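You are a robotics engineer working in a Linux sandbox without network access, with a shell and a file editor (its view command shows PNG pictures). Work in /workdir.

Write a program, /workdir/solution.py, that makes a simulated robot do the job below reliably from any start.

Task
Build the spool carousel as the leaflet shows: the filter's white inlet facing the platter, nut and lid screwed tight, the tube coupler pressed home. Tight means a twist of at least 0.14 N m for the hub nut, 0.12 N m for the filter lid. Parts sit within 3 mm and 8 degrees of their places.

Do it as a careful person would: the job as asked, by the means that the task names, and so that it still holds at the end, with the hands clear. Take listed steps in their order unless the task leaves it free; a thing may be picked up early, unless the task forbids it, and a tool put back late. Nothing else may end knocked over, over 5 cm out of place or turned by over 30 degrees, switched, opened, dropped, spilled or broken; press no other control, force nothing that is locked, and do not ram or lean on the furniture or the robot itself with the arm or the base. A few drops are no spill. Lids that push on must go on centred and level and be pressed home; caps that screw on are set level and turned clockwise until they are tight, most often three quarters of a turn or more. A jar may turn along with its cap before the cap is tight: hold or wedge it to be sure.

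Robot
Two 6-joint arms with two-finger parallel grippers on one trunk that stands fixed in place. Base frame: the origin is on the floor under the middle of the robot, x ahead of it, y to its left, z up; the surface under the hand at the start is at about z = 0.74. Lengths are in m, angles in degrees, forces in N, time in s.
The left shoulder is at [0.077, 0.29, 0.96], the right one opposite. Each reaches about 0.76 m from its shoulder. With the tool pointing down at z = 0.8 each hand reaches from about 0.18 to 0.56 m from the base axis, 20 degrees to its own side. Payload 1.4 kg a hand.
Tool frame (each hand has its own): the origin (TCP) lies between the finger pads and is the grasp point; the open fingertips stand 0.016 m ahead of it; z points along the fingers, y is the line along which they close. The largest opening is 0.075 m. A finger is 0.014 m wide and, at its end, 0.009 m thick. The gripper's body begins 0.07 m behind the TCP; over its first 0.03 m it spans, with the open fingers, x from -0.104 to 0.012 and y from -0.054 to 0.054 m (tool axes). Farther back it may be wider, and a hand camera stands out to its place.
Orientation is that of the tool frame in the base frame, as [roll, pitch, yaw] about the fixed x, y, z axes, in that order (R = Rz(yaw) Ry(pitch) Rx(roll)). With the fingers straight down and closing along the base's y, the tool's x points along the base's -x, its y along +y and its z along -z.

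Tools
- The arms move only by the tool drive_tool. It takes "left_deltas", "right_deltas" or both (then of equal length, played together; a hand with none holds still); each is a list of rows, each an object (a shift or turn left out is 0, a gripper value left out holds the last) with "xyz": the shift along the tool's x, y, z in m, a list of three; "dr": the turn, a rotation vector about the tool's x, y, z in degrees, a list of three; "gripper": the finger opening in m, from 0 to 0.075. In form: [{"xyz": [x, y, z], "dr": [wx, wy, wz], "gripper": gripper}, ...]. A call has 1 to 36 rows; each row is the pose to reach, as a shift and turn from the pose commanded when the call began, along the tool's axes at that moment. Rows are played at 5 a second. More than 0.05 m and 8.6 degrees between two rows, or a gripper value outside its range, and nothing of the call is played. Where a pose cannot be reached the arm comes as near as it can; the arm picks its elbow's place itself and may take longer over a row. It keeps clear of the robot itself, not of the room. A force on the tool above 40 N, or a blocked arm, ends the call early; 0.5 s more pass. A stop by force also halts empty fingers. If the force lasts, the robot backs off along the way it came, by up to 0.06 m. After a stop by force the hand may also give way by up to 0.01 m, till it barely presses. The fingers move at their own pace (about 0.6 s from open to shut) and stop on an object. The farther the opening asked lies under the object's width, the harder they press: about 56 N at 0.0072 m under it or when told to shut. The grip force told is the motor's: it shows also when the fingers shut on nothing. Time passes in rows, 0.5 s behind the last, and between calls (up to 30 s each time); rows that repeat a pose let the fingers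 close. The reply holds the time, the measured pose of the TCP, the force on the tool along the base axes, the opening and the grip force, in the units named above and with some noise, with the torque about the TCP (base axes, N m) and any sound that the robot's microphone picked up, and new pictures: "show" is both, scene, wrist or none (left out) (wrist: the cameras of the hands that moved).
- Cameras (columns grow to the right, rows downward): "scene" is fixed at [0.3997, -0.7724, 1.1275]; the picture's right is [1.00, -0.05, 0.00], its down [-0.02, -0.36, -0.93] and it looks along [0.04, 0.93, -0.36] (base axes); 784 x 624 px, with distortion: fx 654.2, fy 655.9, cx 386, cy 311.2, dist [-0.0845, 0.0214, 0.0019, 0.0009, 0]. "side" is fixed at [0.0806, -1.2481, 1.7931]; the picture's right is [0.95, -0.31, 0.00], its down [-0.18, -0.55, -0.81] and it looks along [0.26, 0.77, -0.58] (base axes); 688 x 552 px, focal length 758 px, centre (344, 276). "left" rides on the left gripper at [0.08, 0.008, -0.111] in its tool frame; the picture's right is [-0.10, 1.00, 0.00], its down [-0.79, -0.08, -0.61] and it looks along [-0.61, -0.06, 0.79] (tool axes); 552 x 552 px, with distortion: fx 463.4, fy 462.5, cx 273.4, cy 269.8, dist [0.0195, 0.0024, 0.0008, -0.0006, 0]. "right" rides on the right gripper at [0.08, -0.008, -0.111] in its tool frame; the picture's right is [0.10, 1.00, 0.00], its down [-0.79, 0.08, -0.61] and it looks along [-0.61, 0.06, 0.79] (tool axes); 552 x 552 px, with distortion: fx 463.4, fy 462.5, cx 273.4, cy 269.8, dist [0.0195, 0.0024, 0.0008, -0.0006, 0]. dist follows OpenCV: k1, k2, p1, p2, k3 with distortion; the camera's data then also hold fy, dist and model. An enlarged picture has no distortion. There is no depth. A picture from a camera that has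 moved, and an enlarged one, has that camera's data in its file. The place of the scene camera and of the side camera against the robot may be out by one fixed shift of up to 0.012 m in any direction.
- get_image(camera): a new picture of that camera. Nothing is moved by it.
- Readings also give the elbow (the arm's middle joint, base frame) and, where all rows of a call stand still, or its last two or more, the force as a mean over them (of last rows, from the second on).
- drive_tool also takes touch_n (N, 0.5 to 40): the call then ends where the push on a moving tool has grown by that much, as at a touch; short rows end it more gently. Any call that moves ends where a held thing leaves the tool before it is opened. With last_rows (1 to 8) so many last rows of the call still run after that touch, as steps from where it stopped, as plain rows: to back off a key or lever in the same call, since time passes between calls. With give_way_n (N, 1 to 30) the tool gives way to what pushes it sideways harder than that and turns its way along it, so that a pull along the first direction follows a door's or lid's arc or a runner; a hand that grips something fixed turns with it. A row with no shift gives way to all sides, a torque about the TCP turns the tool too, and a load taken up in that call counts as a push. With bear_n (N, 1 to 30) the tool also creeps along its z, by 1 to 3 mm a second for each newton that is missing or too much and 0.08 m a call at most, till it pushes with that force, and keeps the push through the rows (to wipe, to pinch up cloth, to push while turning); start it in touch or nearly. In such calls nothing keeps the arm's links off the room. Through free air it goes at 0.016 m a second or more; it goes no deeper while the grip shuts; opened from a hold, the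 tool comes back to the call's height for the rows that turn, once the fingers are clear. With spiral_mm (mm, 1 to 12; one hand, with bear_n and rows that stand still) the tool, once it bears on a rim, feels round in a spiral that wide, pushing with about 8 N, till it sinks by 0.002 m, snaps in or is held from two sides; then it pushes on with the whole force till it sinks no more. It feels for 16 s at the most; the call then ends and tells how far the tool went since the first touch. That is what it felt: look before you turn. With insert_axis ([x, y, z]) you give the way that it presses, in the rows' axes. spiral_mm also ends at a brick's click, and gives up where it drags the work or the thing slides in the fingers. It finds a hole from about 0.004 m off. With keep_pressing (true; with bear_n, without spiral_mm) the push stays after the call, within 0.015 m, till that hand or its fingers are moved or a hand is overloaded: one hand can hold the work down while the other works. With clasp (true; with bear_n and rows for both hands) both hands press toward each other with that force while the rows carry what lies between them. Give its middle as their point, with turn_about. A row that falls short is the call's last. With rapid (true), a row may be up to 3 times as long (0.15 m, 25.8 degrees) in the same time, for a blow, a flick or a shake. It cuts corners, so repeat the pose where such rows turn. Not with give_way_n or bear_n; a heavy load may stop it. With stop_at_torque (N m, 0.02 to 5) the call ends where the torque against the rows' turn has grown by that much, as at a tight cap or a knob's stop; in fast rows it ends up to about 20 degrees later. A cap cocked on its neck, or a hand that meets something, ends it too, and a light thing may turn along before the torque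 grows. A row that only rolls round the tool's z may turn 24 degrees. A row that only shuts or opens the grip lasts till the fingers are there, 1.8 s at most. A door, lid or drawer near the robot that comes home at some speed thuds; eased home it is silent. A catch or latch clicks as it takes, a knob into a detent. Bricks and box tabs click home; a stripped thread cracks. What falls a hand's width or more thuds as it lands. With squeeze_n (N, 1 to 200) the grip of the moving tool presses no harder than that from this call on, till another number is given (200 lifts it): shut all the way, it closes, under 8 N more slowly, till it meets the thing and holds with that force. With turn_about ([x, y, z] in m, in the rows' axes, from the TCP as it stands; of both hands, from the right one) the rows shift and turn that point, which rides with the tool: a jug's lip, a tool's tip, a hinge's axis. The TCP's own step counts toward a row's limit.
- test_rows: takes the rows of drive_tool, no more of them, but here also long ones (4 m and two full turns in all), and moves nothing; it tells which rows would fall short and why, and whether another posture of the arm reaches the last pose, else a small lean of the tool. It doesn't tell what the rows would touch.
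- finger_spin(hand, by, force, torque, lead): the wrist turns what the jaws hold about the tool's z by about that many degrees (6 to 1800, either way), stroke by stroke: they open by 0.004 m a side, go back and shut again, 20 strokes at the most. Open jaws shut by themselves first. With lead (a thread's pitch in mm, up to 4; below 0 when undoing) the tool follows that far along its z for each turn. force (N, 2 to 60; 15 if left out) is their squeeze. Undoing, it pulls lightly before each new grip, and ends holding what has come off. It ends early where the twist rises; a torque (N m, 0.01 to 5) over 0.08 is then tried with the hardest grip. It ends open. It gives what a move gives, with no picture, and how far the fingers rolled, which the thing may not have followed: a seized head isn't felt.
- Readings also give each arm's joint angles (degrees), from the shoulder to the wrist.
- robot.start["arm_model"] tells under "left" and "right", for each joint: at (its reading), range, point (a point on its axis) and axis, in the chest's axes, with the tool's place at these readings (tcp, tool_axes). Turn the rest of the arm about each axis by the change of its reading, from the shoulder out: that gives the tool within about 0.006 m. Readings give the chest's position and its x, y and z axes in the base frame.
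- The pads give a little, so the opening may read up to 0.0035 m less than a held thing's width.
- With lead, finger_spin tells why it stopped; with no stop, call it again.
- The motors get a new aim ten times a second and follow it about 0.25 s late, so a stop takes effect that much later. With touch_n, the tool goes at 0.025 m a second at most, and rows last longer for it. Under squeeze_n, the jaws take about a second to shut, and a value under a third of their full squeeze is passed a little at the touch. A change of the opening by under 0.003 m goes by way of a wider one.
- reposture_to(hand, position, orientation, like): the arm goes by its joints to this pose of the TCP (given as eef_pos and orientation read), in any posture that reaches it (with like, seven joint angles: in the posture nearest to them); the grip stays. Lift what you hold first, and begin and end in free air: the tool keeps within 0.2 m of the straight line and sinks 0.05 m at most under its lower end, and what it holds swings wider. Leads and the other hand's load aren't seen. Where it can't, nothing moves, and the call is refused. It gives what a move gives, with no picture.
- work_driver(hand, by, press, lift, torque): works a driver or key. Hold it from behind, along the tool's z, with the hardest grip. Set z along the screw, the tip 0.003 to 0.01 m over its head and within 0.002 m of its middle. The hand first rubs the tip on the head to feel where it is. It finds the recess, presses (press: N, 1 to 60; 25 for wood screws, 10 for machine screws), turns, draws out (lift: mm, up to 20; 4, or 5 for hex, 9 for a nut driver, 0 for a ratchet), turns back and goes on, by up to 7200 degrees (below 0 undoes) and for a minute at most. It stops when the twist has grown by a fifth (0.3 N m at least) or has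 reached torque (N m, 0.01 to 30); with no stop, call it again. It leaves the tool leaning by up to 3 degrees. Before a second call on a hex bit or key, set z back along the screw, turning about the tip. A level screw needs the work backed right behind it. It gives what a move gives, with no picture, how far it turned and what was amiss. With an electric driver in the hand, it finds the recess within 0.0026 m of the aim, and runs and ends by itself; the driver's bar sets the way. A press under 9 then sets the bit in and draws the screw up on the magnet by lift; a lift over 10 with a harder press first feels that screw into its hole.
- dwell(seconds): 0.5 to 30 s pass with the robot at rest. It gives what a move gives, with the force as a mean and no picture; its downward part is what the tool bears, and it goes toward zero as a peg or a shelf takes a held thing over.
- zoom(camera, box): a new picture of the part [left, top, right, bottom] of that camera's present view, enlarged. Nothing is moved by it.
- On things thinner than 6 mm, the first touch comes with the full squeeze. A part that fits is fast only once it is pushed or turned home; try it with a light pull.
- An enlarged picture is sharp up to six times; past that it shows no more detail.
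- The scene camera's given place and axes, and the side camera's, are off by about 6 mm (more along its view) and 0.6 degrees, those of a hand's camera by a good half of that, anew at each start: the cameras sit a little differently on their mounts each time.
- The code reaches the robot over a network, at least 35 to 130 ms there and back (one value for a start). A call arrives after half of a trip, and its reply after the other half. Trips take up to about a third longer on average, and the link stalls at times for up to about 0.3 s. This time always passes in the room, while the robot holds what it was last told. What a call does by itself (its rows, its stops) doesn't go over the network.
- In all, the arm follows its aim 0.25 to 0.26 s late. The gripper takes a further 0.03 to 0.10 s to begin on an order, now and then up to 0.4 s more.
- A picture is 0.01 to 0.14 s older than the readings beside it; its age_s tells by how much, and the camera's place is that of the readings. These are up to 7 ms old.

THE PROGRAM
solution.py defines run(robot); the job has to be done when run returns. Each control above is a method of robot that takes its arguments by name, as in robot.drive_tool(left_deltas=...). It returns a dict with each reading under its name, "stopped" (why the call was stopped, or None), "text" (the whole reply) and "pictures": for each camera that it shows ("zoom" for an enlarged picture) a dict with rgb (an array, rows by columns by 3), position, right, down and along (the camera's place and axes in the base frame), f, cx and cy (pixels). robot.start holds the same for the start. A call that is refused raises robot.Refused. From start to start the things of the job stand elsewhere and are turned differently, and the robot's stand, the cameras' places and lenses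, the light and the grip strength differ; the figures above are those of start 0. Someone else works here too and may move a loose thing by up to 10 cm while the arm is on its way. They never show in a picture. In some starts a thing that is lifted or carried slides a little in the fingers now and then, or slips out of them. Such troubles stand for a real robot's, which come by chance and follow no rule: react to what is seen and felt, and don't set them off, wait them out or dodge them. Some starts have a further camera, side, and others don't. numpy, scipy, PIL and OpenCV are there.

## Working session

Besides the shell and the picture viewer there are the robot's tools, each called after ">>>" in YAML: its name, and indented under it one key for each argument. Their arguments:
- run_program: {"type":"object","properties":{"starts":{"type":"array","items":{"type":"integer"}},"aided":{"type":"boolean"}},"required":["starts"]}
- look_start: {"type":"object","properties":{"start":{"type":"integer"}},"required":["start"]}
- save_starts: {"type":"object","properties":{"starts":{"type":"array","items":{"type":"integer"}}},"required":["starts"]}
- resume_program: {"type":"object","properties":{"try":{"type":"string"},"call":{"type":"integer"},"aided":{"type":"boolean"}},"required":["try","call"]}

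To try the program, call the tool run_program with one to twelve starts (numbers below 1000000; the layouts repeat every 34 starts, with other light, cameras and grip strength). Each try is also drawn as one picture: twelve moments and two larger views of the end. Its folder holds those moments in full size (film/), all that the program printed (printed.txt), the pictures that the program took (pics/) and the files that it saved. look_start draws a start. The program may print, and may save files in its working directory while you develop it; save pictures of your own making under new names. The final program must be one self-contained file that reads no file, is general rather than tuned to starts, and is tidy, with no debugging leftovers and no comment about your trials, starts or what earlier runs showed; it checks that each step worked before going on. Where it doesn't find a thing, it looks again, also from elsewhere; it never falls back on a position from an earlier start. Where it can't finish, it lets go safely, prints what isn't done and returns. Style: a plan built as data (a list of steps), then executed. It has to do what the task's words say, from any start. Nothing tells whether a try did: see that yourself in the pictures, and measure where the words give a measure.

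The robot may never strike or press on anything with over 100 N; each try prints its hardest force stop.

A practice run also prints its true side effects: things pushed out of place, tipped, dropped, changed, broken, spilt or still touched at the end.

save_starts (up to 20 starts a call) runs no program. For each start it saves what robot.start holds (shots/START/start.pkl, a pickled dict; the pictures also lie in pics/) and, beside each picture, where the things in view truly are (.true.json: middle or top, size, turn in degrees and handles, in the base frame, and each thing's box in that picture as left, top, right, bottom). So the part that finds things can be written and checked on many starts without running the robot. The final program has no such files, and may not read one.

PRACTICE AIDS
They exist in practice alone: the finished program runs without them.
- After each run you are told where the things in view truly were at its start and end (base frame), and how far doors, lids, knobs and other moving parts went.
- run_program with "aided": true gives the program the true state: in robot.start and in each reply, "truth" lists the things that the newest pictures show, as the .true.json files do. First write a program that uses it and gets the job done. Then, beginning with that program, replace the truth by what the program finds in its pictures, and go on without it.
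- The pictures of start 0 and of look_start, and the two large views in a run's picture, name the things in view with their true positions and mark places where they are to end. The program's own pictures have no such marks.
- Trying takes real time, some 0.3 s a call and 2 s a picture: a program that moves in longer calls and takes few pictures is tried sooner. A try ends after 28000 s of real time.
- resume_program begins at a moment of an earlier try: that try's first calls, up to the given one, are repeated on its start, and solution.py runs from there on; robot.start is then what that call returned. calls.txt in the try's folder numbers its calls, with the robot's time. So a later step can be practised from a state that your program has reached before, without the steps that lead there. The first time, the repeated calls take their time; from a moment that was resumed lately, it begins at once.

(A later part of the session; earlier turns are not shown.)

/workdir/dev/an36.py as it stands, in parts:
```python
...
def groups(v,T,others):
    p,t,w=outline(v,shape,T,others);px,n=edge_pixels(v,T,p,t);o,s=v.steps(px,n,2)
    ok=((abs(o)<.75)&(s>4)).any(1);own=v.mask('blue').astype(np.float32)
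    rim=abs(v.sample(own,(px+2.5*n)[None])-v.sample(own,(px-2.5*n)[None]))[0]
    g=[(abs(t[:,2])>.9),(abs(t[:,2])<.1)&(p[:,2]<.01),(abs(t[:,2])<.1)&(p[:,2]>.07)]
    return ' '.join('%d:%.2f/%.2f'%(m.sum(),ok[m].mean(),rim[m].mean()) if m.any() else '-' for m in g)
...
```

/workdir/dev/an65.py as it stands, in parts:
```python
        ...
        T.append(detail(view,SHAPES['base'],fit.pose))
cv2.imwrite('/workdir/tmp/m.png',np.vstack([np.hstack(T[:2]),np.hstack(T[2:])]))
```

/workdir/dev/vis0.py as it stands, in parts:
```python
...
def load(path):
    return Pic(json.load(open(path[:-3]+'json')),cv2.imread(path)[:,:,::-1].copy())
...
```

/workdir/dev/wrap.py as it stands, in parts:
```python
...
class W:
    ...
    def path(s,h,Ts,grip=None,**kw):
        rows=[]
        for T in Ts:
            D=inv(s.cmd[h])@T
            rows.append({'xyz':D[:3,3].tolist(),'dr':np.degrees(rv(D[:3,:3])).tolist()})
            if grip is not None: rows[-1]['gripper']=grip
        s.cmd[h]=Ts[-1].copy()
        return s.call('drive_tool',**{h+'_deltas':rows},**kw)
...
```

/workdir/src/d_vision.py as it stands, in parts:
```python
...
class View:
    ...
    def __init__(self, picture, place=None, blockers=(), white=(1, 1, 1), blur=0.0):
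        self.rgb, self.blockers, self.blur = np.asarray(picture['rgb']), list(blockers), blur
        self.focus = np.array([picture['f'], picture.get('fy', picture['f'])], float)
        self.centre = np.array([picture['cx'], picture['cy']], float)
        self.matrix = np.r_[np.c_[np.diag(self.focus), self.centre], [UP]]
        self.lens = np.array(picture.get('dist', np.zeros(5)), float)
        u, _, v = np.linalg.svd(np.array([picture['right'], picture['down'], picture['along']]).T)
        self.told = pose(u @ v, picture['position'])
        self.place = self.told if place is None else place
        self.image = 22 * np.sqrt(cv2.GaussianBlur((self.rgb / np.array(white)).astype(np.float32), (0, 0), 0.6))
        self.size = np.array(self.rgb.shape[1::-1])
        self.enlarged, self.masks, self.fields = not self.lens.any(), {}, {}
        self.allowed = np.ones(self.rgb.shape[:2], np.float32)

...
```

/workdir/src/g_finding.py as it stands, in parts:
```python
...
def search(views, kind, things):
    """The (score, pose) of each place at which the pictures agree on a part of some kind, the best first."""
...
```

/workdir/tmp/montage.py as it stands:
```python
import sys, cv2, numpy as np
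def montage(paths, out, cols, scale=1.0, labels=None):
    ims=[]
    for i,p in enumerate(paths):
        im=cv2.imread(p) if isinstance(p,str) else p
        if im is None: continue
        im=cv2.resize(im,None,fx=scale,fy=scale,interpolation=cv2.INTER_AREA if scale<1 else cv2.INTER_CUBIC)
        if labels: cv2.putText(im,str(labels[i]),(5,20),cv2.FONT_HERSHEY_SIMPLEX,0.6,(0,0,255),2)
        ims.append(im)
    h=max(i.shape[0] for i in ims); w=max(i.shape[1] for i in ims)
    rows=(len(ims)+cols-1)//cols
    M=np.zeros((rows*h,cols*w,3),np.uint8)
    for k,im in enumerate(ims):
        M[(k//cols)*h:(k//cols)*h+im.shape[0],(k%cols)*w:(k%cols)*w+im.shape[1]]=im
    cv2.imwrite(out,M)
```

View /workdir/runs/041_start117/film.png

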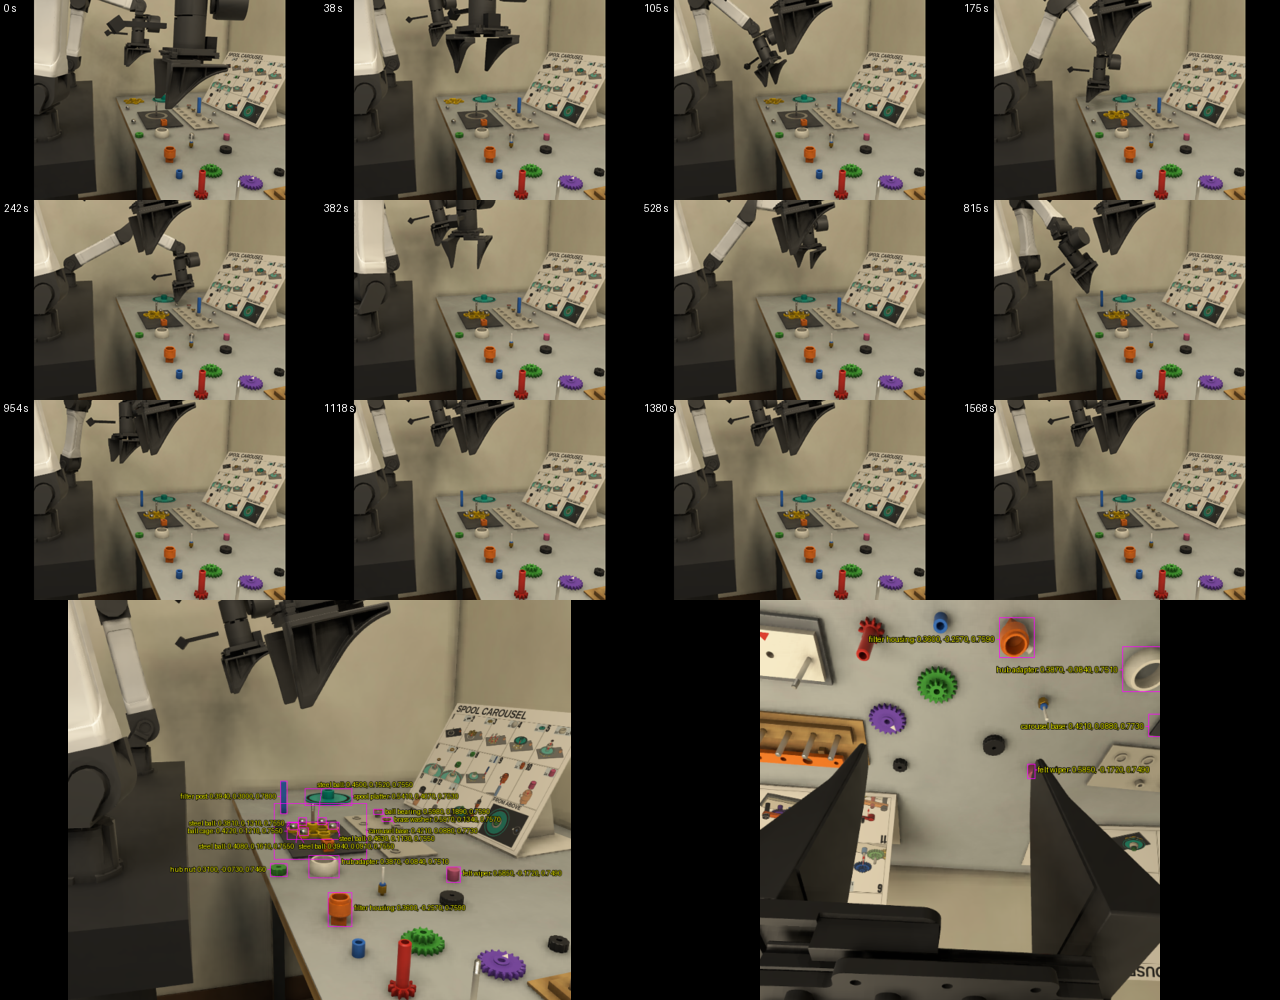

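```bash
cd /workdir && cat > dev/an73.py <<'EOF'
from lib import *
run=sys.argv[1];ims=[]
for n in sys.argv[2:]:
    f=glob.glob(f'/workdir/runs/{run}/pics/{int(n):03d}_*.png')[0]
    j=json.load(open(f[:-3]+'json'))
    im=cv2.resize(cv2.imread(f),(400,400),interpolation=cv2.INTER_AREA)
    cv2.putText(im,os.path.basename(f),(5,18),0,.6,(0,0,255),2);ims.append(im)
    print(os.path.basename(f),np.round(j['position'],3),np.round(j['along'],2))
while len(ims)%4: ims.append(ims[0]*0)
cv2.imwrite('/workdir/tmp/m.png',np.vstack([np.hstack(ims[i:i+4]) for i in range(0,len(ims),4)]))
EOF
python3 dev/an73.py 041_start117 128 129 132 142 155 157 160 175 180 181 182 183
```

```text
128_left.png [0.46 0.27 0.89] [ 0.78 -0.16 -0.61]
129_zoom.png [0.46 0.27 0.89] [ 0.78 -0.16 -0.61]
132_zoom.png [0.46 0.28 0.87] [ 0.78 -0.18 -0.6 ]
142_left.png [0.36 0.1  0.95] [ 0.39  0.43 -0.81]
155_left.png [ 0.39 -0.04  0.86] [ 0.59 -0.76 -0.28]
157_zoom.png [ 0.39 -0.04  0.86] [ 0.59 -0.76 -0.28]
160_zoom.png [ 0.4  -0.04  0.84] [ 0.54 -0.8  -0.28]
175_left.png [0.42 0.17 0.97] [-0.33 -0.42 -0.85]
180_left.png [0.42 0.17 0.99] [-0.33 -0.42 -0.85]
181_zoom.png [0.42 0.17 0.99] [-0.33 -0.42 -0.85]
182_zoom.png [0.42 0.17 0.99] [-0.33 -0.42 -0.85]
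183_left.png [0.28 0.19 0.94] [ 0.63 -0.39 -0.68]
```

View /workdir/tmp/m.png

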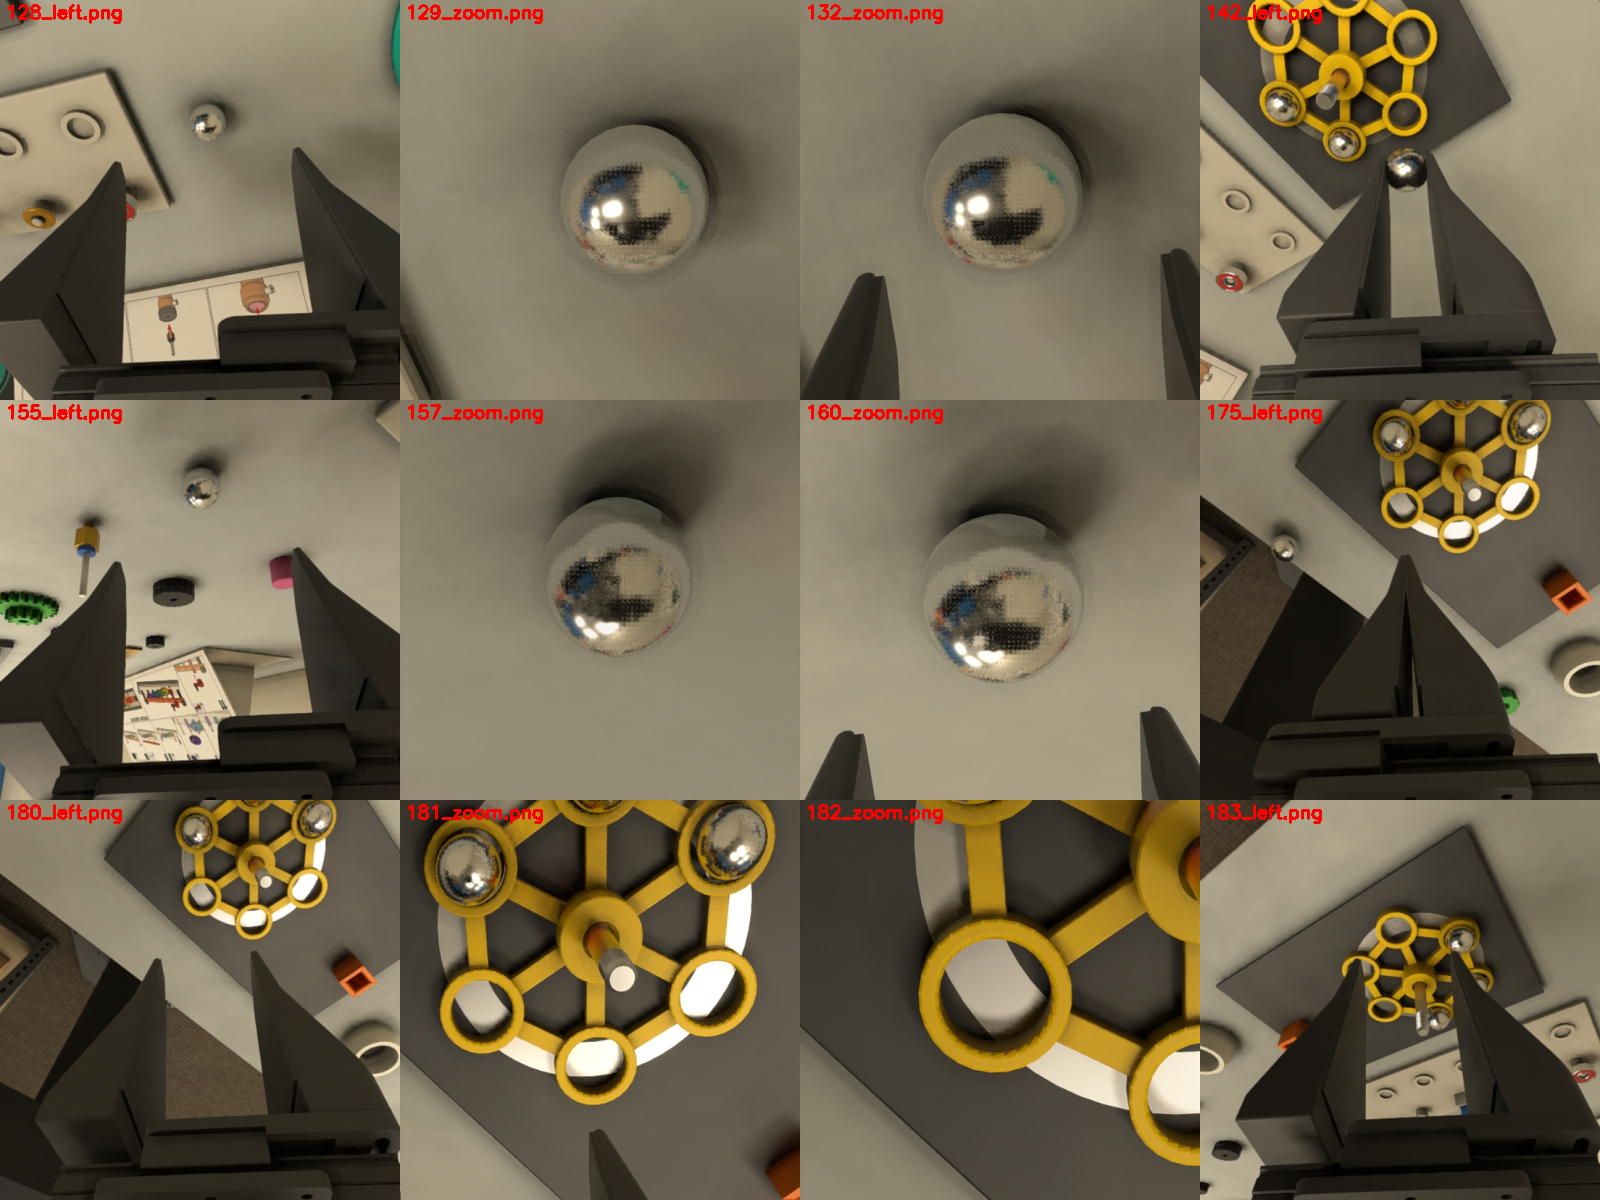

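```bash
cd /workdir && cat > dev/an74.py <<'EOF'
import glob,re,sys,numpy as np
np.set_printoptions(precision=1,suppress=True,linewidth=170)
rows=[]
num=r'[-\d.]+'
for f in sorted(sum((glob.glob(f'/workdir/runs/{r}_start*/log.txt') for r in sys.argv[2:]),[])):
    cur=None
    for l in open(f):
        l=l.split('head pan')[0]
        m=re.match(r'\[(\d+)\] (\w+) (left|right) ([\d.inf]+) at',l)
        if m: cur=dict(f=f.split('/')[3],kind=m.group(2),arm=m.group(3),cost=float(m.group(4)),via='VIA' in l,n=0,tr='');rows.append(cur)
        if cur is None: continue
        if 'STEP' in l: cur=None;continue
        m=re.search(rf'grasp \S+ at ({num}) ({num}) ({num}) yaw ({num}) pitch ({num})',l)
        if m: cur['at']=np.array(m.groups(),float);cur['c0']=int(l[1:l.index(']')])
        m=re.search(rf'down \[\s*({num})\s+({num})\s+({num})\s*\] q3 (\d+)',l)
        if m and 'shut' not in cur: cur['down']=np.array(m.groups()[:3],float);cur['q3']=int(m.group(4));cur['n']=int(l[1:l.index(']')])-cur['c0']
        m=re.search(rf'shut ({num}) ({num}) \[\s*({num})\s+({num})\s+({num})',l)
        if m: cur['shut']=np.array(m.groups(),float)
        m=re.search(rf'(held|slid) ({num}) \d+ \(({num}) ({num}) ({num})',l)
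        if m and (m.group(1)=='held' and 'held' not in cur or m.group(1)=='slid' and cur.get('hc')==l[:5]): cur['held']=np.array(m.groups()[1:],float);cur['hc']=l[:5]
        if 'TROUBLE' in l: cur['tr']=l[l.index('TROUBLE')+8:][:70].strip()
R=[r for r in rows if r['kind']==sys.argv[1] and 'shut' in r]
print(len(R),'grasps; troubles',[(r['f'],r['tr']) for r in R if r['tr']])
for lo,hi in((0,35),(35,45),(45,55),(55,70),(70,180)):
    S=[r for r in R if lo<=r['q3']<hi]
    if S: print('q3',lo,hi,len(S),'calls',np.mean([r['n'] for r in S]).round(1),'shut rms',np.sqrt(np.mean([r['shut'][2:]**2 for r in S],0)),'held mean',np.mean([r['held'][1:] for r in S if 'held' in r],0),'sd',np.std([r['held'][1:] for r in S if 'held' in r],0),'pitch',np.mean([r['at'][4] for r in S]).round())
for r in R:
    if r['n']>4 or np.linalg.norm(r['shut'][2:])>2.8 or 'held' in r and np.linalg.norm(r['held'][1:])>4.5:
        print(r['f'],r['arm'],r['cost'],'VIA'*r['via'],r['at'],'q3',r['q3'],'n',r['n'],'shut',r['shut'],'held',r.get('held'),r['tr'])
EOF
python3 dev/an74.py ball 030 031 033 034 035 039 040; ls -d runs/*start15 runs/*start49 2>/dev/null; grep -h -E "\] (ball|post) (left|right)" runs/034_start49/log.txt
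```

```text
336 grasps; troubles [('030_start2', 'the left arm was stopped: stopped in row 9 (left hand): the held thing'), ('034_start75', 'the ball does not sit in the fingers as it should')]
q3 35 45 3 calls 4.0 shut rms [1.  0.7 1.2] held mean [-0.8 -0.4 -0.6] sd [1.5 0.6 0.5] pitch 18.0
q3 45 55 14 calls 3.6 shut rms [1.2 0.6 1.2] held mean [ 0.8  0.1 -1.1] sd [2.2 0.6 1.2] pitch 23.0
q3 55 70 140 calls 2.6 shut rms [0.8 0.6 1.4] held mean [ 1.8 -0.1 -1.8] sd [1.5 0.7 1.8] pitch 22.0
q3 70 180 179 calls 1.9 shut rms [0.8 0.5 1. ] held mean [ 1.   0.1 -0.9] sd [1.2 0.6 1.3] pitch 2.0
030_start1 right 3.09  [ 573. -191.  759.   10.   20.] q3 64 n 2 shut [17.4 22.   1.1  0.6  2.6] held [ 0.8  2.3  0.3 -2.9] 
030_start1 left 4.87  [605.  14. 758. -36.  35.] q3 55 n 6 shut [17.1 22.3 -1.2  0.7 -0.3] held [ 0.9  1.6  0.5 -0.3] 
030_start2 left 3.95  [602.  26. 758. -10.  35.] q3 57 n 1 shut [17.4 23.  -0.6  0.6  0.8] held [ 0.9  3.6 -1.  -6.2] the left arm was stopped: stopped in row 9 (left hand): the held thing
030_start27 left 2.17  [327. 104. 759. -40.  -5.] q3 102 n 2 shut [17.  23.  -0.4  0.6 -1.1] held [ 0.8  1.7  1.4 -5.2] 
030_start30 left 2.86  [435. -18. 760. -39.  10.] q3 66 n 1 shut [17.2 23.7  0.7  0.9 -0.1] held [ 0.8  3.5 -1.1 -2.7] 
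030_start30 left 3.83  [500. -68. 760. -41.  25.] q3 56 n 1 shut [17.2 24.  -0.2  1.4 -0.3] held [ 0.8  2.1 -0.6 -4.1] 
030_start30 left 4.21  [641.  79. 759. -20.  35.] q3 56 n 6 shut [17.1 24.4 -1.   0.6  1.4] held [ 0.9  1.6  0.3 -5.4] 
030_start31 right 2.55  [ 399. -141.  760.   21.   -0.] q3 91 n 1 shut [17.6 24.1 -1.2 -0.2  0.9] held [ 0.7  3.4  1.2 -3.4] 
030_start31 right 2.56  [ 431. -212.  760.   30.   -0.] q3 89 n 1 shut [17.3 24.2  0.1 -0.6  0.2] held [ 0.6  2.8  1.  -4.8] 
030_start31 left 2.42  [ 272. -116.  760.  -69.   10.] q3 75 n 3 shut [17.2 24.   0.5 -1.6  2.9] held [ 0.9  3.7  0.5 -1. ] 
030_start33 left 3.52  [484.  55. 759. -31.  15.] q3 70 n 7 shut [17.2 26.1  1.2  0.  -0.3] held [ 0.7  3.9  0.7 -7.3] 
031_start36 left 3.19  [ 441. -101.  760.  -50.   25.] q3 64 n 5 shut [17.1 21.6 -0.3  0.6  0.6] held [ 0.8  2.6  0.1 -2.7] 
031_start36 right 4.83  [611. -45. 758.  22.  40.] q3 62 n 5 shut [17.3 21.8 -0.6  0.4  0.3] held [ 0.9  1.7  0.4 -3.3] 
031_start36 left 4.07  [596.  30. 758.  -9.  35.] q3 58 n 6 shut [17.3 22.1  2.9  0.2  2.6] held [ 0.7  4.6  0.2 -5.8] 
031_start42 left 2.73  [572. 324. 759.  -2.  20.] q3 71 n 5 shut [17.3 22.5 -0.7  0.2 -0.1] held [ 0.8  1.9 -0.1 -2.1] 
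031_start42 left 3.67  [505. -68. 758. -55.  30.] q3 58 n 5 shut [17.6 21.5  0.2 -0.8  0.9] held [ 0.8  4.3 -0.9 -3.1] 
031_start42 left 5.2  [611. 116. 763. -74.  40.] q3 46 n 5 shut [17.3 22.3  1.3 -0.6  1.1] held [ 0.8  3.   0.2 -3.4] 
031_start48 left 3.01  [ 329. -153.  759.  -89.   25.] q3 71 n 1 shut [17.  22.7  0.6  0.9  0.5] held [ 0.8  5.5  0.6 -3.4] 
031_start48 right 3.38  [ 535. -147.  760.   20.   15.] q3 69 n 2 shut [17.3 23.7  1.4  0.3  2.5] held [ 0.8 -1.2  0.1 -0.6] 
031_start48 right 4.13  [566. -81. 759.  21.  25.] q3 64 n 6 shut [17.1 23.2 -0.6 -0.9  0. ] held [ 1.  -1.2  0.4 -0.2] 
031_start51 left 4.26  [607.  81. 758. -48.  35.] q3 57 n 1 shut [17.2 26.2  1.1  0.6  2.6] held [0.9 2.2 1.1 0.2] 
031_start53 left 2.6  [519. 244. 760. -17.  10.] q3 75 n 7 shut [17.1 21.8 -0.8  0.5  1.1] held [ 0.9  2.8  0.2 -0.2] 
031_start58 left 3.6  [ 330. -171.  758.  -93.   30.] q3 68 n 5 shut [17.4 21.2 -1.   0.5 -0.7] held [ 0.8  0.6  0.5 -0.1] 
031_start58 right 3.56  [541. -14. 759.  42.  25.] q3 61 n 6 shut [17.6 20.8 -0.   0.2  1.1] held [ 0.9  1.6 -0.4 -3.6] 
031_start66 left 5.62  [567.  79. 759.  86. -20.] q3 50 n 4 shut [17.1 23.4  0.9  0.1  1.1] held [ 0.6  4.6  1.1 -2.3] 
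033_start100 left 2.42  [391. -34. 760. -66.  10.] q3 75 n 2 shut [17.2 24.3  0.2  0.3  0.5] held [ 0.8  4.  -0.2 -4.7] 
033_start100 left 3.29  [447. -95. 759. -55.  25.] q3 67 n 2 shut [17.3 22.9  0.7  0.2 -0.2] held [ 0.7  2.  -0.2 -4.7] 
033_start100 left 5.53  [567.  78. 760. -19.  15.] q3 44 n 5 shut [17.4 23.7 -0.4  0.6  1.1] held [ 0.8 -0.1 -0.  -0.4] 
033_start134 left 2.58  [364. -94. 760. -48.  15.] q3 71 n 5 shut [17.4 24.1 -0.2 -0.1  0.2] held [ 0.8  1.5  0.  -0.8] 
033_start134 right 3.57  [ 509. -224.  760.   11.   10.] q3 73 n 5 shut [17.5 23.6 -1.3 -1.1  0.6] held [0.8 3.2 0.8 0.1] 
033_start37 left 2.31  [ 250. -104.  760.  -71.   10.] q3 80 n 1 shut [17.5 20.9  0.2  0.   1.1] held [ 0.8  3.  -0.2 -3.6] 
033_start37 left 3.38  [536. -20. 758. -35.  30.] q3 60 n 2 shut [17.4 21.   1.2 -1.3  2.5] held [ 1.   2.6 -0.1 -2.3] 
033_start38 left 4.78  [557. -17. 758. -27.  35.] q3 60 n 6 shut [17.1 23.6  0.8 -0.5 -0.8] held [ 0.9  3.  -0.3 -3.5] 
033_start39 left 3.03  [ 390. -107.  760.  -50.   20.] q3 64 n 1 shut [17.6 21.1  0.7  0.4  1. ] held [ 0.9  4.7 -0.1 -2.7] 
033_start39 right 3.3  [ 522. -103.  760.   20.   15.] q3 65 n 5 shut [17.3 26.7  0.8 -0.3  1.4] held [ 1.  -1.1  0.7 -0.3] 
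033_start40 right 3.91  [572. -53. 759.  37.  25.] q3 54 n 5 shut [17.4 26.   2.3  1.5  1.8] held [ 0.8  0.5 -0.2  0.2] 
033_start41 left 2.38  [414. -15. 759. -32.  10.] q3 71 n 7 shut [17.4 21.7 -0.3  0.5  1.7] held [ 0.8  0.1  0.1 -0.6] 
033_start68 left 2.93  [432. -64. 760. -50.  20.] q3 65 n 1 shut [17.5 20.9  0.  -0.6  0.5] held [ 0.7  4.9  0.  -6.1] 
033_start68 left 3.84  [ 448. -136.  758.  -65.   35.] q3 62 n 4 shut [17.2 22.2  1.6 -2.1  1.8] held [ 0.8  3.1  0.3 -3. ] 
033_start68 left 4.02  [610. 108. 758. -40.  35.] q3 62 n 4 shut [17.3 21.7  0.4 -0.8  1.1] held [ 0.7  4.9 -0.9 -4.7] 
034_start43 right 3.59  [ 588. -104.  759.   17.   25.] q3 51 n 5 shut [17.7 22.   2.2  1.   1.3] held [ 0.9  1.   0.5 -0.1] 
034_start44 left 5.13  [ 560.   92.  759. -270.  -15.] q3 53 n 5 shut [17.4 25.5 -0.9 -0.1  0.9] held [ 1.  -2.4 -0.4 -0.5] 
034_start47 left 2.85  [520. 204. 766.  65.   0.] q3 69 n 5 shut [19.4 22.1 -0.4 -0.2 -2.1] held [ 0.7  0.5 -0.4 -3.6] 
034_start47 left 3.01  [519. 112. 766.  58.  -0.] q3 56 n 6 shut [17.4 21.4  0.3 -0.7 -0.3] held [ 0.9  0.5  0.1 -0.9] 
034_start47 right 2.75  [ 370. -187.  760.    6.   -0.] q3 104 n 5 shut [17.2 22.3  1.   0.8  0.3] held [ 0.8 -0.4 -0.5 -0. ] 
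034_start47 right 3.15  [ 570. -235.  759.    2.   20.] q3 65 n 5 shut [17.2 22.   0.9 -0.7  0.8] held [ 0.8  0.6 -0.4 -0.7] 
034_start49 left 4.18  [ 462. -125.  758.  -47.   30.] q3 58 n 5 shut [17.3 23.1  0.4 -0.3 -0.7] held [ 0.9  1.2 -1.1 -1.2] 
034_start49 left 4.03  [583. -20. 763. -24.  35.] q3 53 n 6 shut [17.2 23.1  1.1  0.3  1.8] held [ 0.9 -1.1 -0.9 -0.6] 
034_start75 left 2.45  [413. -15. 760. -42.  10.] q3 71 n 8 shut [17.3 20.9  0.7 -0.3  2.4] held [ 0.8  2.3  0.1 -2.7] 
034_start75 right 2.61  [ 486. -158.  760.   13.    5.] q3 66 n 6 shut [17.3 20.9 -0.6 -0.7 -1.9] held [ 0.6  1.5  1.3 -2.1] 
034_start75 left 4.3  [565.  77. 759.  89. -15.] q3 46 n 5 shut [17.5 21.1 -1.7  0.6 -1. ] held [ 0.9 -1.5  0.4 -2.3] 
035_start168 left 2.56  [367. -97. 760. -65.  15.] q3 70 n 5 shut [17.1 24.2 -0.2 -0.   0.3] held [ 0.9  1.  -0.2  0.6] 
035_start168 right 3.57  [ 510. -226.  760.    8.   10.] q3 73 n 5 shut [17.1 23.7 -0.4  0.   0.8] held [ 0.6 -0.   1.   0.1] 
035_start168 left 5.51  [568.  77. 760. -20.  15.] q3 42 n 5 shut [17.2 22.8  1.7 -0.5  1.5] held [ 0.7 -2.9  0.1 -1.2] 
035_start52 left 3.06  [ 353. -118.  760.  -63.   15.] q3 61 n 1 shut [17.4 23.1 -0.3  0.3  0.8] held [ 0.8  5.2  0.6 -5.9] 
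035_start52 left 3.99  [663. 277. 758.   0.  35.] q3 59 n 3 shut [17.1 23.1 -0.6  0.7  0.3] held [ 0.8  3.2 -1.  -4.5] 
035_start54 left 3.64  [ 386. -114.  760.  -45.   20.] q3 64 n 3 shut [17.2 21.   1.6 -1.2  2. ] held [ 0.7  3.  -0.7 -4.3] 
035_start54 left 3.38  [448. -69. 760. -53.  20.] q3 60 n 10 shut [17.5 20.5 -0.4  0.7  1.2] held [ 0.7  2.1 -0.4 -2.7] 
035_start54 left 3.96  [ 482. -104.  758.  -51.   35.] q3 67 n 3 shut [17.5 20.7 -0.1 -0.2  0.1] held [ 0.9  3.8  0.1 -4. ] 
035_start54 right 5.63 VIA [ 638. -161.  758.   23.   35.] q3 58 n 5 shut [17.5 21.5 -0.5  0.6  0.9] held [ 0.6  1.5  0.2 -0.8] 
035_start55 left 2.99  [413. -83. 760. -50.  20.] q3 67 n 5 shut [17.5 22.9  2.2 -2.3  2.8] held [ 0.8  1.9  1.3 -3.6] 
035_start56 left 2.98  [421. -48. 759. -55.  15.] q3 70 n 2 shut [17.4 21.7  1.9 -2.   2.2] held [ 0.8  4.3 -1.  -1. ] 
035_start57 left 2.86  [495. 125. 760. -27.  10.] q3 69 n 1 shut [17.2 23.4  0.5  0.4  3. ] held [ 0.9  3.8  0.8 -0.5] 
035_start57 left 2.93  [494.  -0. 760. -39.  20.] q3 62 n 1 shut [17.2 21.6 -0.1 -0.6  0. ] held [ 0.9  2.7 -1.  -3.9] 
035_start59 left 2.9  [384. -51. 760. -50.  10.] q3 70 n 1 shut [17.3 22.3  0.   0.2  1.4] held [ 0.8  4.2 -0.6 -1.8] 
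035_start60 left 3.32  [527.  22. 766. -74.  25.] q3 56 n 2 shut [17.3 23.1 -0.5  0.6 -0.5] held [ 0.6  5.1  1.1 -5.7] 
039_start101 left 2.48  [365. -72. 760. -51.  10.] q3 64 n 1 shut [17.5 26.1  1.2 -1.3  2.8] held [ 0.9  4.4 -0.2 -0.7] 
039_start102 right 2.87  [ 506. -125.  760.   11.   10.] q3 68 n 3 shut [17.1 22.   1.7  0.2  2.5] held [ 0.7  2.9  0.1 -4.5] 
039_start35 right 3.15  [ 570. -184.  760.   10.   20.] q3 65 n 2 shut [17.6 22.   1.   0.3  1.8] held [ 0.7  5.1  1.4 -2.8] 
039_start62 right 2.97  [ 529. -131.  760.   13.   15.] q3 67 n 3 shut [17.3 23.6 -0.4  0.7  2.2] held [ 0.7  0.4 -1.3 -4.4] 
039_start62 left 3.32  [604. 185. 759.  -2.  25.] q3 56 n 5 shut [17.1 22.9  1.   0.1  2.7] held [ 0.8  1.8 -1.3 -3.3] 
039_start62 right 3.81  [524. -46. 765. -80. -20.] q3 58 n 5 shut [17.2 22.7  0.2 -0.1  1.2] held [ 0.9  1.  -0.1 -0.4] 
039_start67 left 2.55  [365. -75. 760. -51.  10.] q3 65 n 6 shut [17.3 25.7  0.5 -1.4  2.5] held [ 0.9 -0.3 -0.1  1.2] 
039_start67 left 3.25  [487.  59. 760. -26.  15.] q3 72 n 5 shut [17.1 26.1  0.2 -0.5 -0.7] held [ 0.9 -0.2  0.8  0.3] 
039_start69 right 2.95  [ 468. -221.  760.    6.   -0.] q3 76 n 1 shut [17.5 22.1  3.4  0.7  2.4] held [ 0.8 -0.8 -1.8  0.2] 
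039_start69 right 3.16  [ 570. -184.  760.    9.   20.] q3 65 n 1 shut [17.5 22.6  1.1  0.5  3. ] held [ 0.9  6.3 -1.2 -5.7] 
039_start96 right 2.88  [ 528. -133.  760.   26.   15.] q3 68 n 2 shut [17.1 23.   0.7 -0.3  1.7] held [ 0.8  3.8  0.7 -2.6] 
039_start96 left 3.44  [605. 183. 759.  -2.  25.] q3 55 n 5 shut [17.3 22.8 -2.7 -0.6 -0.2] held [0.8 2.8 1.4 1.2] 
040_start103 right 2.97  [ 468. -221.  760.   17.   -0.] q3 75 n 2 shut [17.5 22.5  3.   0.5  1.5] held [ 0.9  3.1 -0.7 -0.4] 
040_start103 left 3.56  [600.  70. 759. -22.  30.] q3 57 n 6 shut [17.1 21.9 -0.5 -0.3  2.4] held [ 0.9  1.2 -0.6 -0.4] 
040_start104 right 5.06  [611. -45. 757.  22.  40.] q3 64 n 5 shut [17.4 22.1 -2.5 -1.1 -1. ] held [ 0.9  3.8 -0.4 -3.1] 
040_start104 left 4.02  [596.  27. 758.  -5.  35.] q3 55 n 1 shut [17.2 21.9  0.6  0.  -0.4] held [ 0.9  3.5 -0.1 -4.9] 
040_start105 left 3.13  [515.  86. 765. -15.  20.] q3 74 n 2 shut [17.5 21.1  0.9 -0.7  0.6] held [ 0.9  3.7  0.2 -2.9] 
040_start109 left 2.33  [414. -14. 760. -42.  10.] q3 70 n 10 shut [17.4 20.7  1.  -0.4  2.9] held [ 0.8  1.4  0.2 -0.5] 
040_start110 left 3.8  [505. -67. 759. -52.  30.] q3 60 n 1 shut [17.4 21.8 -1.3  0.3  1.1] held [ 0.8  3.2 -0.9 -4.1] 
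runs/028_start15
runs/034_start49
[62] ball left 2.23 at 306 260 760 yaw -10 pitch -5 
[82] ball left 2.20 at 300 58 760 yaw -50 pitch -5 
[102] ball left 2.73 at 547 252 760 yaw -10 pitch 10 
[123] ball left 4.18 at 463 -128 759 yaw -50 pitch 30 
[147] ball left 4.03 at 583 -21 765 yaw -30 pitch 35 
[181] post left 8.98 at 578 75 821 yaw -5 pitch 30 VIA [0.38 0.3 ]
[201] ball left 6.39 at 654 87 758 yaw -26 pitch 35 VIA [0.38 0.26]
[208] ball left 5.72 at 591 109 766 yaw -260 pitch -15 
[223] ball left 6.44 at 189 105 760 yaw -10 pitch -15 
[303] ball left 6.65 at 658 88 758 yaw -47 pitch 40 VIA [0.38 0.26]
[318] ball left 2.21 at 381 261 760 yaw -10 pitch -5 
[623] post left 3.27 at 566 80 822 yaw -12 pitch 25 
```

```bash
cd /workdir && cat > dev/an75.py <<'EOF'
import glob,re,sys,numpy as np
from collections import Counter
num=r'[-\d.]+';n=Counter()
for f in sorted(sum((glob.glob(f'/workdir/runs/{r}_start*/log.txt') for r in sys.argv[1:]),[])):
    kind=None;out=[]
    for l in open(f):
        m=re.match(r'\[(\d+)\] (\w+) (left|right) ([\d.inf]+) at',l)
        if m: kind=m.group(2);n[kind]+=1;k=0
        if ' held ' in l and 'TROUBLE' not in l: k+=1
        m=re.search(rf'slid ({num}) \d+ \(({num}) ({num}) ({num})',l)
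        if m:
            s,a,b,c=map(float,m.groups())
            if s>.75 and kind!='ball' and (c<-5.5 or k>1 and c<-4): out.append(f'{kind}#{k}({a},{c})')
        if 'TROUBLE' in l and ('left the' in l or 'held thing' in l or 'slipped' in l): out.append(f'OUT:{kind}@{l[:6]}')
    if out: print(f.split('/')[3],*out)
print(n)
EOF
python3 dev/an75.py 027 028 029 030 031 033 034 035 039 040; grep -n -B12 -A14 "held thing" runs/030_start2/log.txt | cut -c1-150
```

```text
027_start7 felt#1(1.1,-6.7)
027_start8 post#2(2.2,-4.1) OUT:lid@[775] 
028_start17 post#1(8.0,-7.0) post#11(-1.8,-4.2)
028_start19 post#1(2.3,-8.0)
028_start20 post#2(6.7,-4.8)
029_start29 OUT:platter@[214] 
030_start2 OUT:ball@[435] 
030_start27 OUT:platter@[212] 
030_start31 post#5(3.8,-4.6)
034_start75 post#2(-1.4,-4.2)
035_start57 OUT:bearing@[244] 
039_start35 OUT:nut@[483] 
Counter({'ball': 494, 'coupler': 105, 'housing': 98, 'nut': 95, 'post': 92, 'bearing': 86, 'felt': 85, 'cage': 82, 'adapter': 79, 'platter': 78, 'washer': 78, 'lid': 75})
197-[424]   measure ball 0.51 0.85 40 (-0.3 5.9 -0.2 | 0.0 0.0 0.0)
198-[424]   grasp 3.99 at 604 27 758 yaw -10 pitch 35
199-[427]   measure ball 0.47 0.99 40 (-1.8 -0.9 -0.2 | 0.0 0.0 -0.0)
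200-[427]   grasp 4.04 at 602 26 758 yaw -10 pitch 35
201-[428]   down [-0.88  0.35 -0.67] q3 57
202-[429]   shut 17.4 23.0 [-0.56  0.61  0.82]
203-[430]   put 0.73 at 377 -1 837 yaw -58 pitch 0
204-[432]   held 0.25 28 (-0.3 -0.4 -0.1 | -0.0 0.0 -0.1)
205-[432]   slid 0.90 29 (3.6 -1.0 -6.2 | -0.2 2.6 -2.5)
206-[432]   base 0.80 118 (-0.6 -1.0 -0.8 | -0.3 0.2 0.1) z -0.0
207-[432]   close 0.80 213 (0.0 0.1 0.1 | 0.0 -0.0 0.0)
208-[433]   measure cage 0.80 0.99 560 (0.1 -0.0 0.0 | -0.1 -0.1 -0.0)
209:[435] TROUBLE the left arm was stopped: stopped in row 9 (left hand): the held thing left the tool; the commanded pose is now the measured one
210-[438]   base 0.86 112 (0.6 -0.1 0.1 | 0.1 -0.2 0.1) z 0.2
211-[439]   measure cage 0.79 0.96 587 (0.3 -0.2 0.0 | -0.1 -0.1 0.1)
212-[440]   measure ball 0.79 1.00 35 (-0.6 1.2 -0.0 | 0.1 0.4 -5.6)
213-[440] STEP ball t 995.9
214-[441]   base 0.88 117 (-0.0 -0.1 -0.0 | -0.0 0.0 -0.0) z 0.2
215-[442]   measure cage 0.76 0.96 581 (-0.0 0.0 0.0 | -0.1 -0.1 0.0)
216-[443]   measure ball 0.75 1.00 36 (-0.7 1.1 -0.0 | 0.1 -0.1 -0.8)
217-[444]   base 0.87 117 (0.0 -0.0 -0.0 | 0.0 0.0 -0.0) z 0.1
218-[445]   measure cage 0.77 0.96 581 (-0.0 0.0 0.0 | -0.1 -0.1 0.0)
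219-[446]   measure ball 0.72 1.00 36 (-0.8 1.4 -0.0 | 0.1 -0.1 -0.2)
220-[446] STEP platter t 995.9
221-[446] platter left 2.69 at 631 346 767 yaw -111 pitch -20 
222-[448]   measure platter 0.79 0.98 433 (-0.1 -0.1 -0.4 | 0.0 0.1 1.4)
223-[448]   grasp 2.70 at 631 347 767 yaw -111 pitch -20
```

```bash
cd /workdir && sed -i '/^R=\[r for r in rows/,$d' dev/an74.py && cat >> dev/an74.py <<'EOF'
for kind in sys.argv[1].split(','):
    R=[r for r in rows if r['kind']==kind and 'shut' in r and 'held' in r and not r['via']]
    print(kind,len(R),'troubles',[(r['f'],r['tr'][-40:]) for r in R if r['tr']][:6])
    for lo,hi in((-30,-3),(-3,8),(8,18),(18,28),(28,50)):
        S=[r for r in R if lo<=r['at'][4]<hi]
        if len(S)<3: continue
        H=np.array([r['held'][1:] for r in S]);los=.55*H[:,0]-.84*H[:,2];lat=-.84*H[:,0]-.55*H[:,2]
        if kind=='ball': print(f'  pitch {lo}..{hi} n={len(S)} los {los.mean():.1f}+-{los.std():.1f} pct',np.percentile(los,[2,25,50,75,90,100]),f'lat {lat.mean():.1f}+-{lat.std():.1f}','shut z',np.mean([r['shut'][4] for r in S]).round(1),'width corr',np.corrcoef(los,[r['shut'][0] for r in S])[0,1].round(2))
        else: print(f'  pitch {lo}..{hi} n={len(S)}',H.mean(0),H.std(0),'shut z',np.mean([r['shut'][4] for r in S]).round(1))
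    if kind=='ball':
        by={}
        for r in R: by.setdefault((r['f'],r['arm']),[]).append(.55*r['held'][1]-.84*r['held'][3])
        G=[np.array(v) for v in by.values() if len(v)>2]
        print('  between tries sd',np.std([g.mean() for g in G]).round(2),'within',np.sqrt(np.mean([g.var(ddof=1) for g in G])).round(2))
EOF
python3 dev/an74.py ball,nut,felt,lid,adapter,bearing,washer 030 031 033 034 035 039 040; grep -n "class Ball" -A32 src/b_solids.py
```

```text
ball 331 troubles [('030_start2', 'ped in row 9 (left hand): the held thing'), ('034_start75', 'does not sit in the fingers as it should')]
  pitch -30..-3 n=61 los 1.0+-1.3 pct [-0.8  0.2  0.6  1.6  3.   5.3] lat -0.2+-0.7 shut z 0.5 width corr -0.24
  pitch -3..8 n=89 los 1.3+-1.3 pct [-0.4  0.3  1.1  2.2  3.1  5.6] lat -0.2+-1.0 shut z 0.5 width corr 0.15
  pitch 8..18 n=68 los 1.7+-2.0 pct [-0.9  0.3  1.4  3.   4.2  8.3] lat -0.6+-1.2 shut z 1.0 width corr -0.05
  pitch 18..28 n=57 los 2.8+-2.2 pct [-0.5  0.5  2.9  4.1  5.1  8.3] lat -0.6+-1.0 shut z 0.9 width corr 0.07
  pitch 28..50 n=56 los 2.8+-1.9 pct [0.1 1.1 2.4 4.2 5.4 7.4] lat -0.5+-0.8 shut z 0.7 width corr -0.0
  between tries sd 1.17 within 1.7
nut 57 troubles [('033_start37', 'ingers did not get hold of the nut again'), ('033_start37', 'ingers did not get hold of the nut again'), ('039_start35', 'pped in row 1 (right hand): the held thi')]
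  pitch -30..-3 n=11 [ 0.7  0.1 -0.6] [1.6 0.3 0.9] shut z 0.8
  pitch -3..8 n=28 [ 2.   0.2 -1.7] [1.2 0.8 1. ] shut z 0.2
  pitch 8..18 n=11 [ 2.   0.3 -1.2] [1.1 0.7 0.7] shut z 0.5
  pitch 28..50 n=5 [ 2.8 -0.3 -1.1] [1.5 0.5 1. ] shut z 1.2
felt 55 troubles [('033_start41', 'the felt did not stay in its place')]
  pitch -30..-3 n=19 [-0.5  0.2  0.4] [1.6 0.6 1. ] shut z 0.9
  pitch -3..8 n=22 [ 0.1 -0.1  0.4] [0.9 0.4 0.4] shut z 0.8
  pitch 8..18 n=5 [-0.  -0.1  0.6] [0.7 0.6 0.6] shut z 1.0
  pitch 18..28 n=4 [ 2.3  0.6 -2.5] [3.1 0.6 4.4] shut z 1.1
  pitch 28..50 n=5 [ 0.5 -0.2 -0.1] [0.8 0.6 1.4] shut z 1.1
lid 54 troubles []
  pitch -30..-3 n=9 [ 0.   0.4 -0.5] [1.1 0.6 1.4] shut z 0.9
  pitch -3..8 n=23 [ 0.7  0.1 -0.3] [0.7 0.9 1.3] shut z 0.7
  pitch 8..18 n=13 [0.5 0.  0. ] [1.  0.6 0.4] shut z 0.9
  pitch 18..28 n=3 [ 1.   0.2 -0. ] [0.7 0.9 0.3] shut z 0.1
  pitch 28..50 n=6 [ 1.  -0.5  0.2] [0.6 0.6 0.5] shut z 0.1
adapter 55 troubles []
  pitch -30..-3 n=27 [-0.5  0.1  0.2] [0.9 0.5 0.4] shut z 0.8
  pitch -3..8 n=24 [0.2 0.1 0.3] [0.5 0.6 0.4] shut z 0.7
  pitch 18..28 n=4 [ 0.8 -0.3  0. ] [0.7 0.5 0.9] shut z 0.4
bearing 56 troubles [('035_start54', 'the bearing does not go in')]
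  pitch -30..-3 n=31 [-0.4 -0.1 -0.2] [1.1 0.6 0.7] shut z 0.1
  pitch -3..8 n=20 [ 0.6  0.1 -0.4] [0.7 0.5 0.9] shut z 0.2
  pitch 18..28 n=3 [ 1.3 -0.   0.2] [1.  0.3 0.2] shut z 1.1
washer 55 troubles []
  pitch -30..-3 n=39 [ 0.3  0.  -0.1] [1.5 0.6 0.7] shut z 0.3
  pitch -3..8 n=9 [0.7 0.1 0.3] [1.  0.2 0.4] shut z 1.4
  pitch 18..28 n=4 [0.7 0.3 0.3] [0.6 0.3 0.4] shut z 0.9
90:class Ball(Turned):
91-    """A sphere that rests on its origin."""
92-
93-    def __init__(self, colour, radius):
94-        angle = np.linspace(0, np.pi, 13)
95-        super().__init__(colour, np.c_[radius * np.sin(angle).round(6), radius * (1 - np.cos(angle))])
96-
97-    def edges(self, eye):
98-        sight = eye - UP * self.radius
99-        near = self.radius / np.linalg.norm(sight)
100-        angle, R = np.arange(40) * 2 * np.pi / 40, swing(UP, sight)
101-        points = polar(np.sqrt(1 - near ** 2), angle, near) @ R.T * self.radius + UP * self.radius
102-        return points, polar(1.0, angle + np.pi / 2, 0.0) @ R.T, np.ones(40)
103-
104-
105-class Convex:
106-    """The convex hull of some points."""
107-
108-    def __init__(self, colour, points, frame=None, flat=0.4):
109-        self.colour, self.frame, self.flat = colour, np.eye(4) if frame is None else frame, flat
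110-        self.points = np.array(points, float) * MM
111-        hull = ConvexHull(self.points)
112-        self.faces, self.normals = self.points[hull.simplices], hull.equations[:, :3]
113-        self.planes = np.unique(hull.equations.round(6), axis=0)
114-        found = []
115-        for i, k in np.ndindex(hull.neighbors.shape):
116-            j = hull.neighbors[i, k]
117-            a, b = np.delete(self.faces[i], k, 0)
118-            length = np.linalg.norm(b - a)
119-            if i < j and self.normals[i] @ self.normals[j] < 0.9999 and length > 2.5 * MM:
120-                count = int(min(2.4 * np.sqrt(length / MM), 30))
121-                found.append([a + np.outer((np.arange(count) + 1) / (count + 1), b - a)]
122-                             + [np.tile(v, (count, 1)) for v in (unit(b - a), self.normals[i], self.normals[j])])
```

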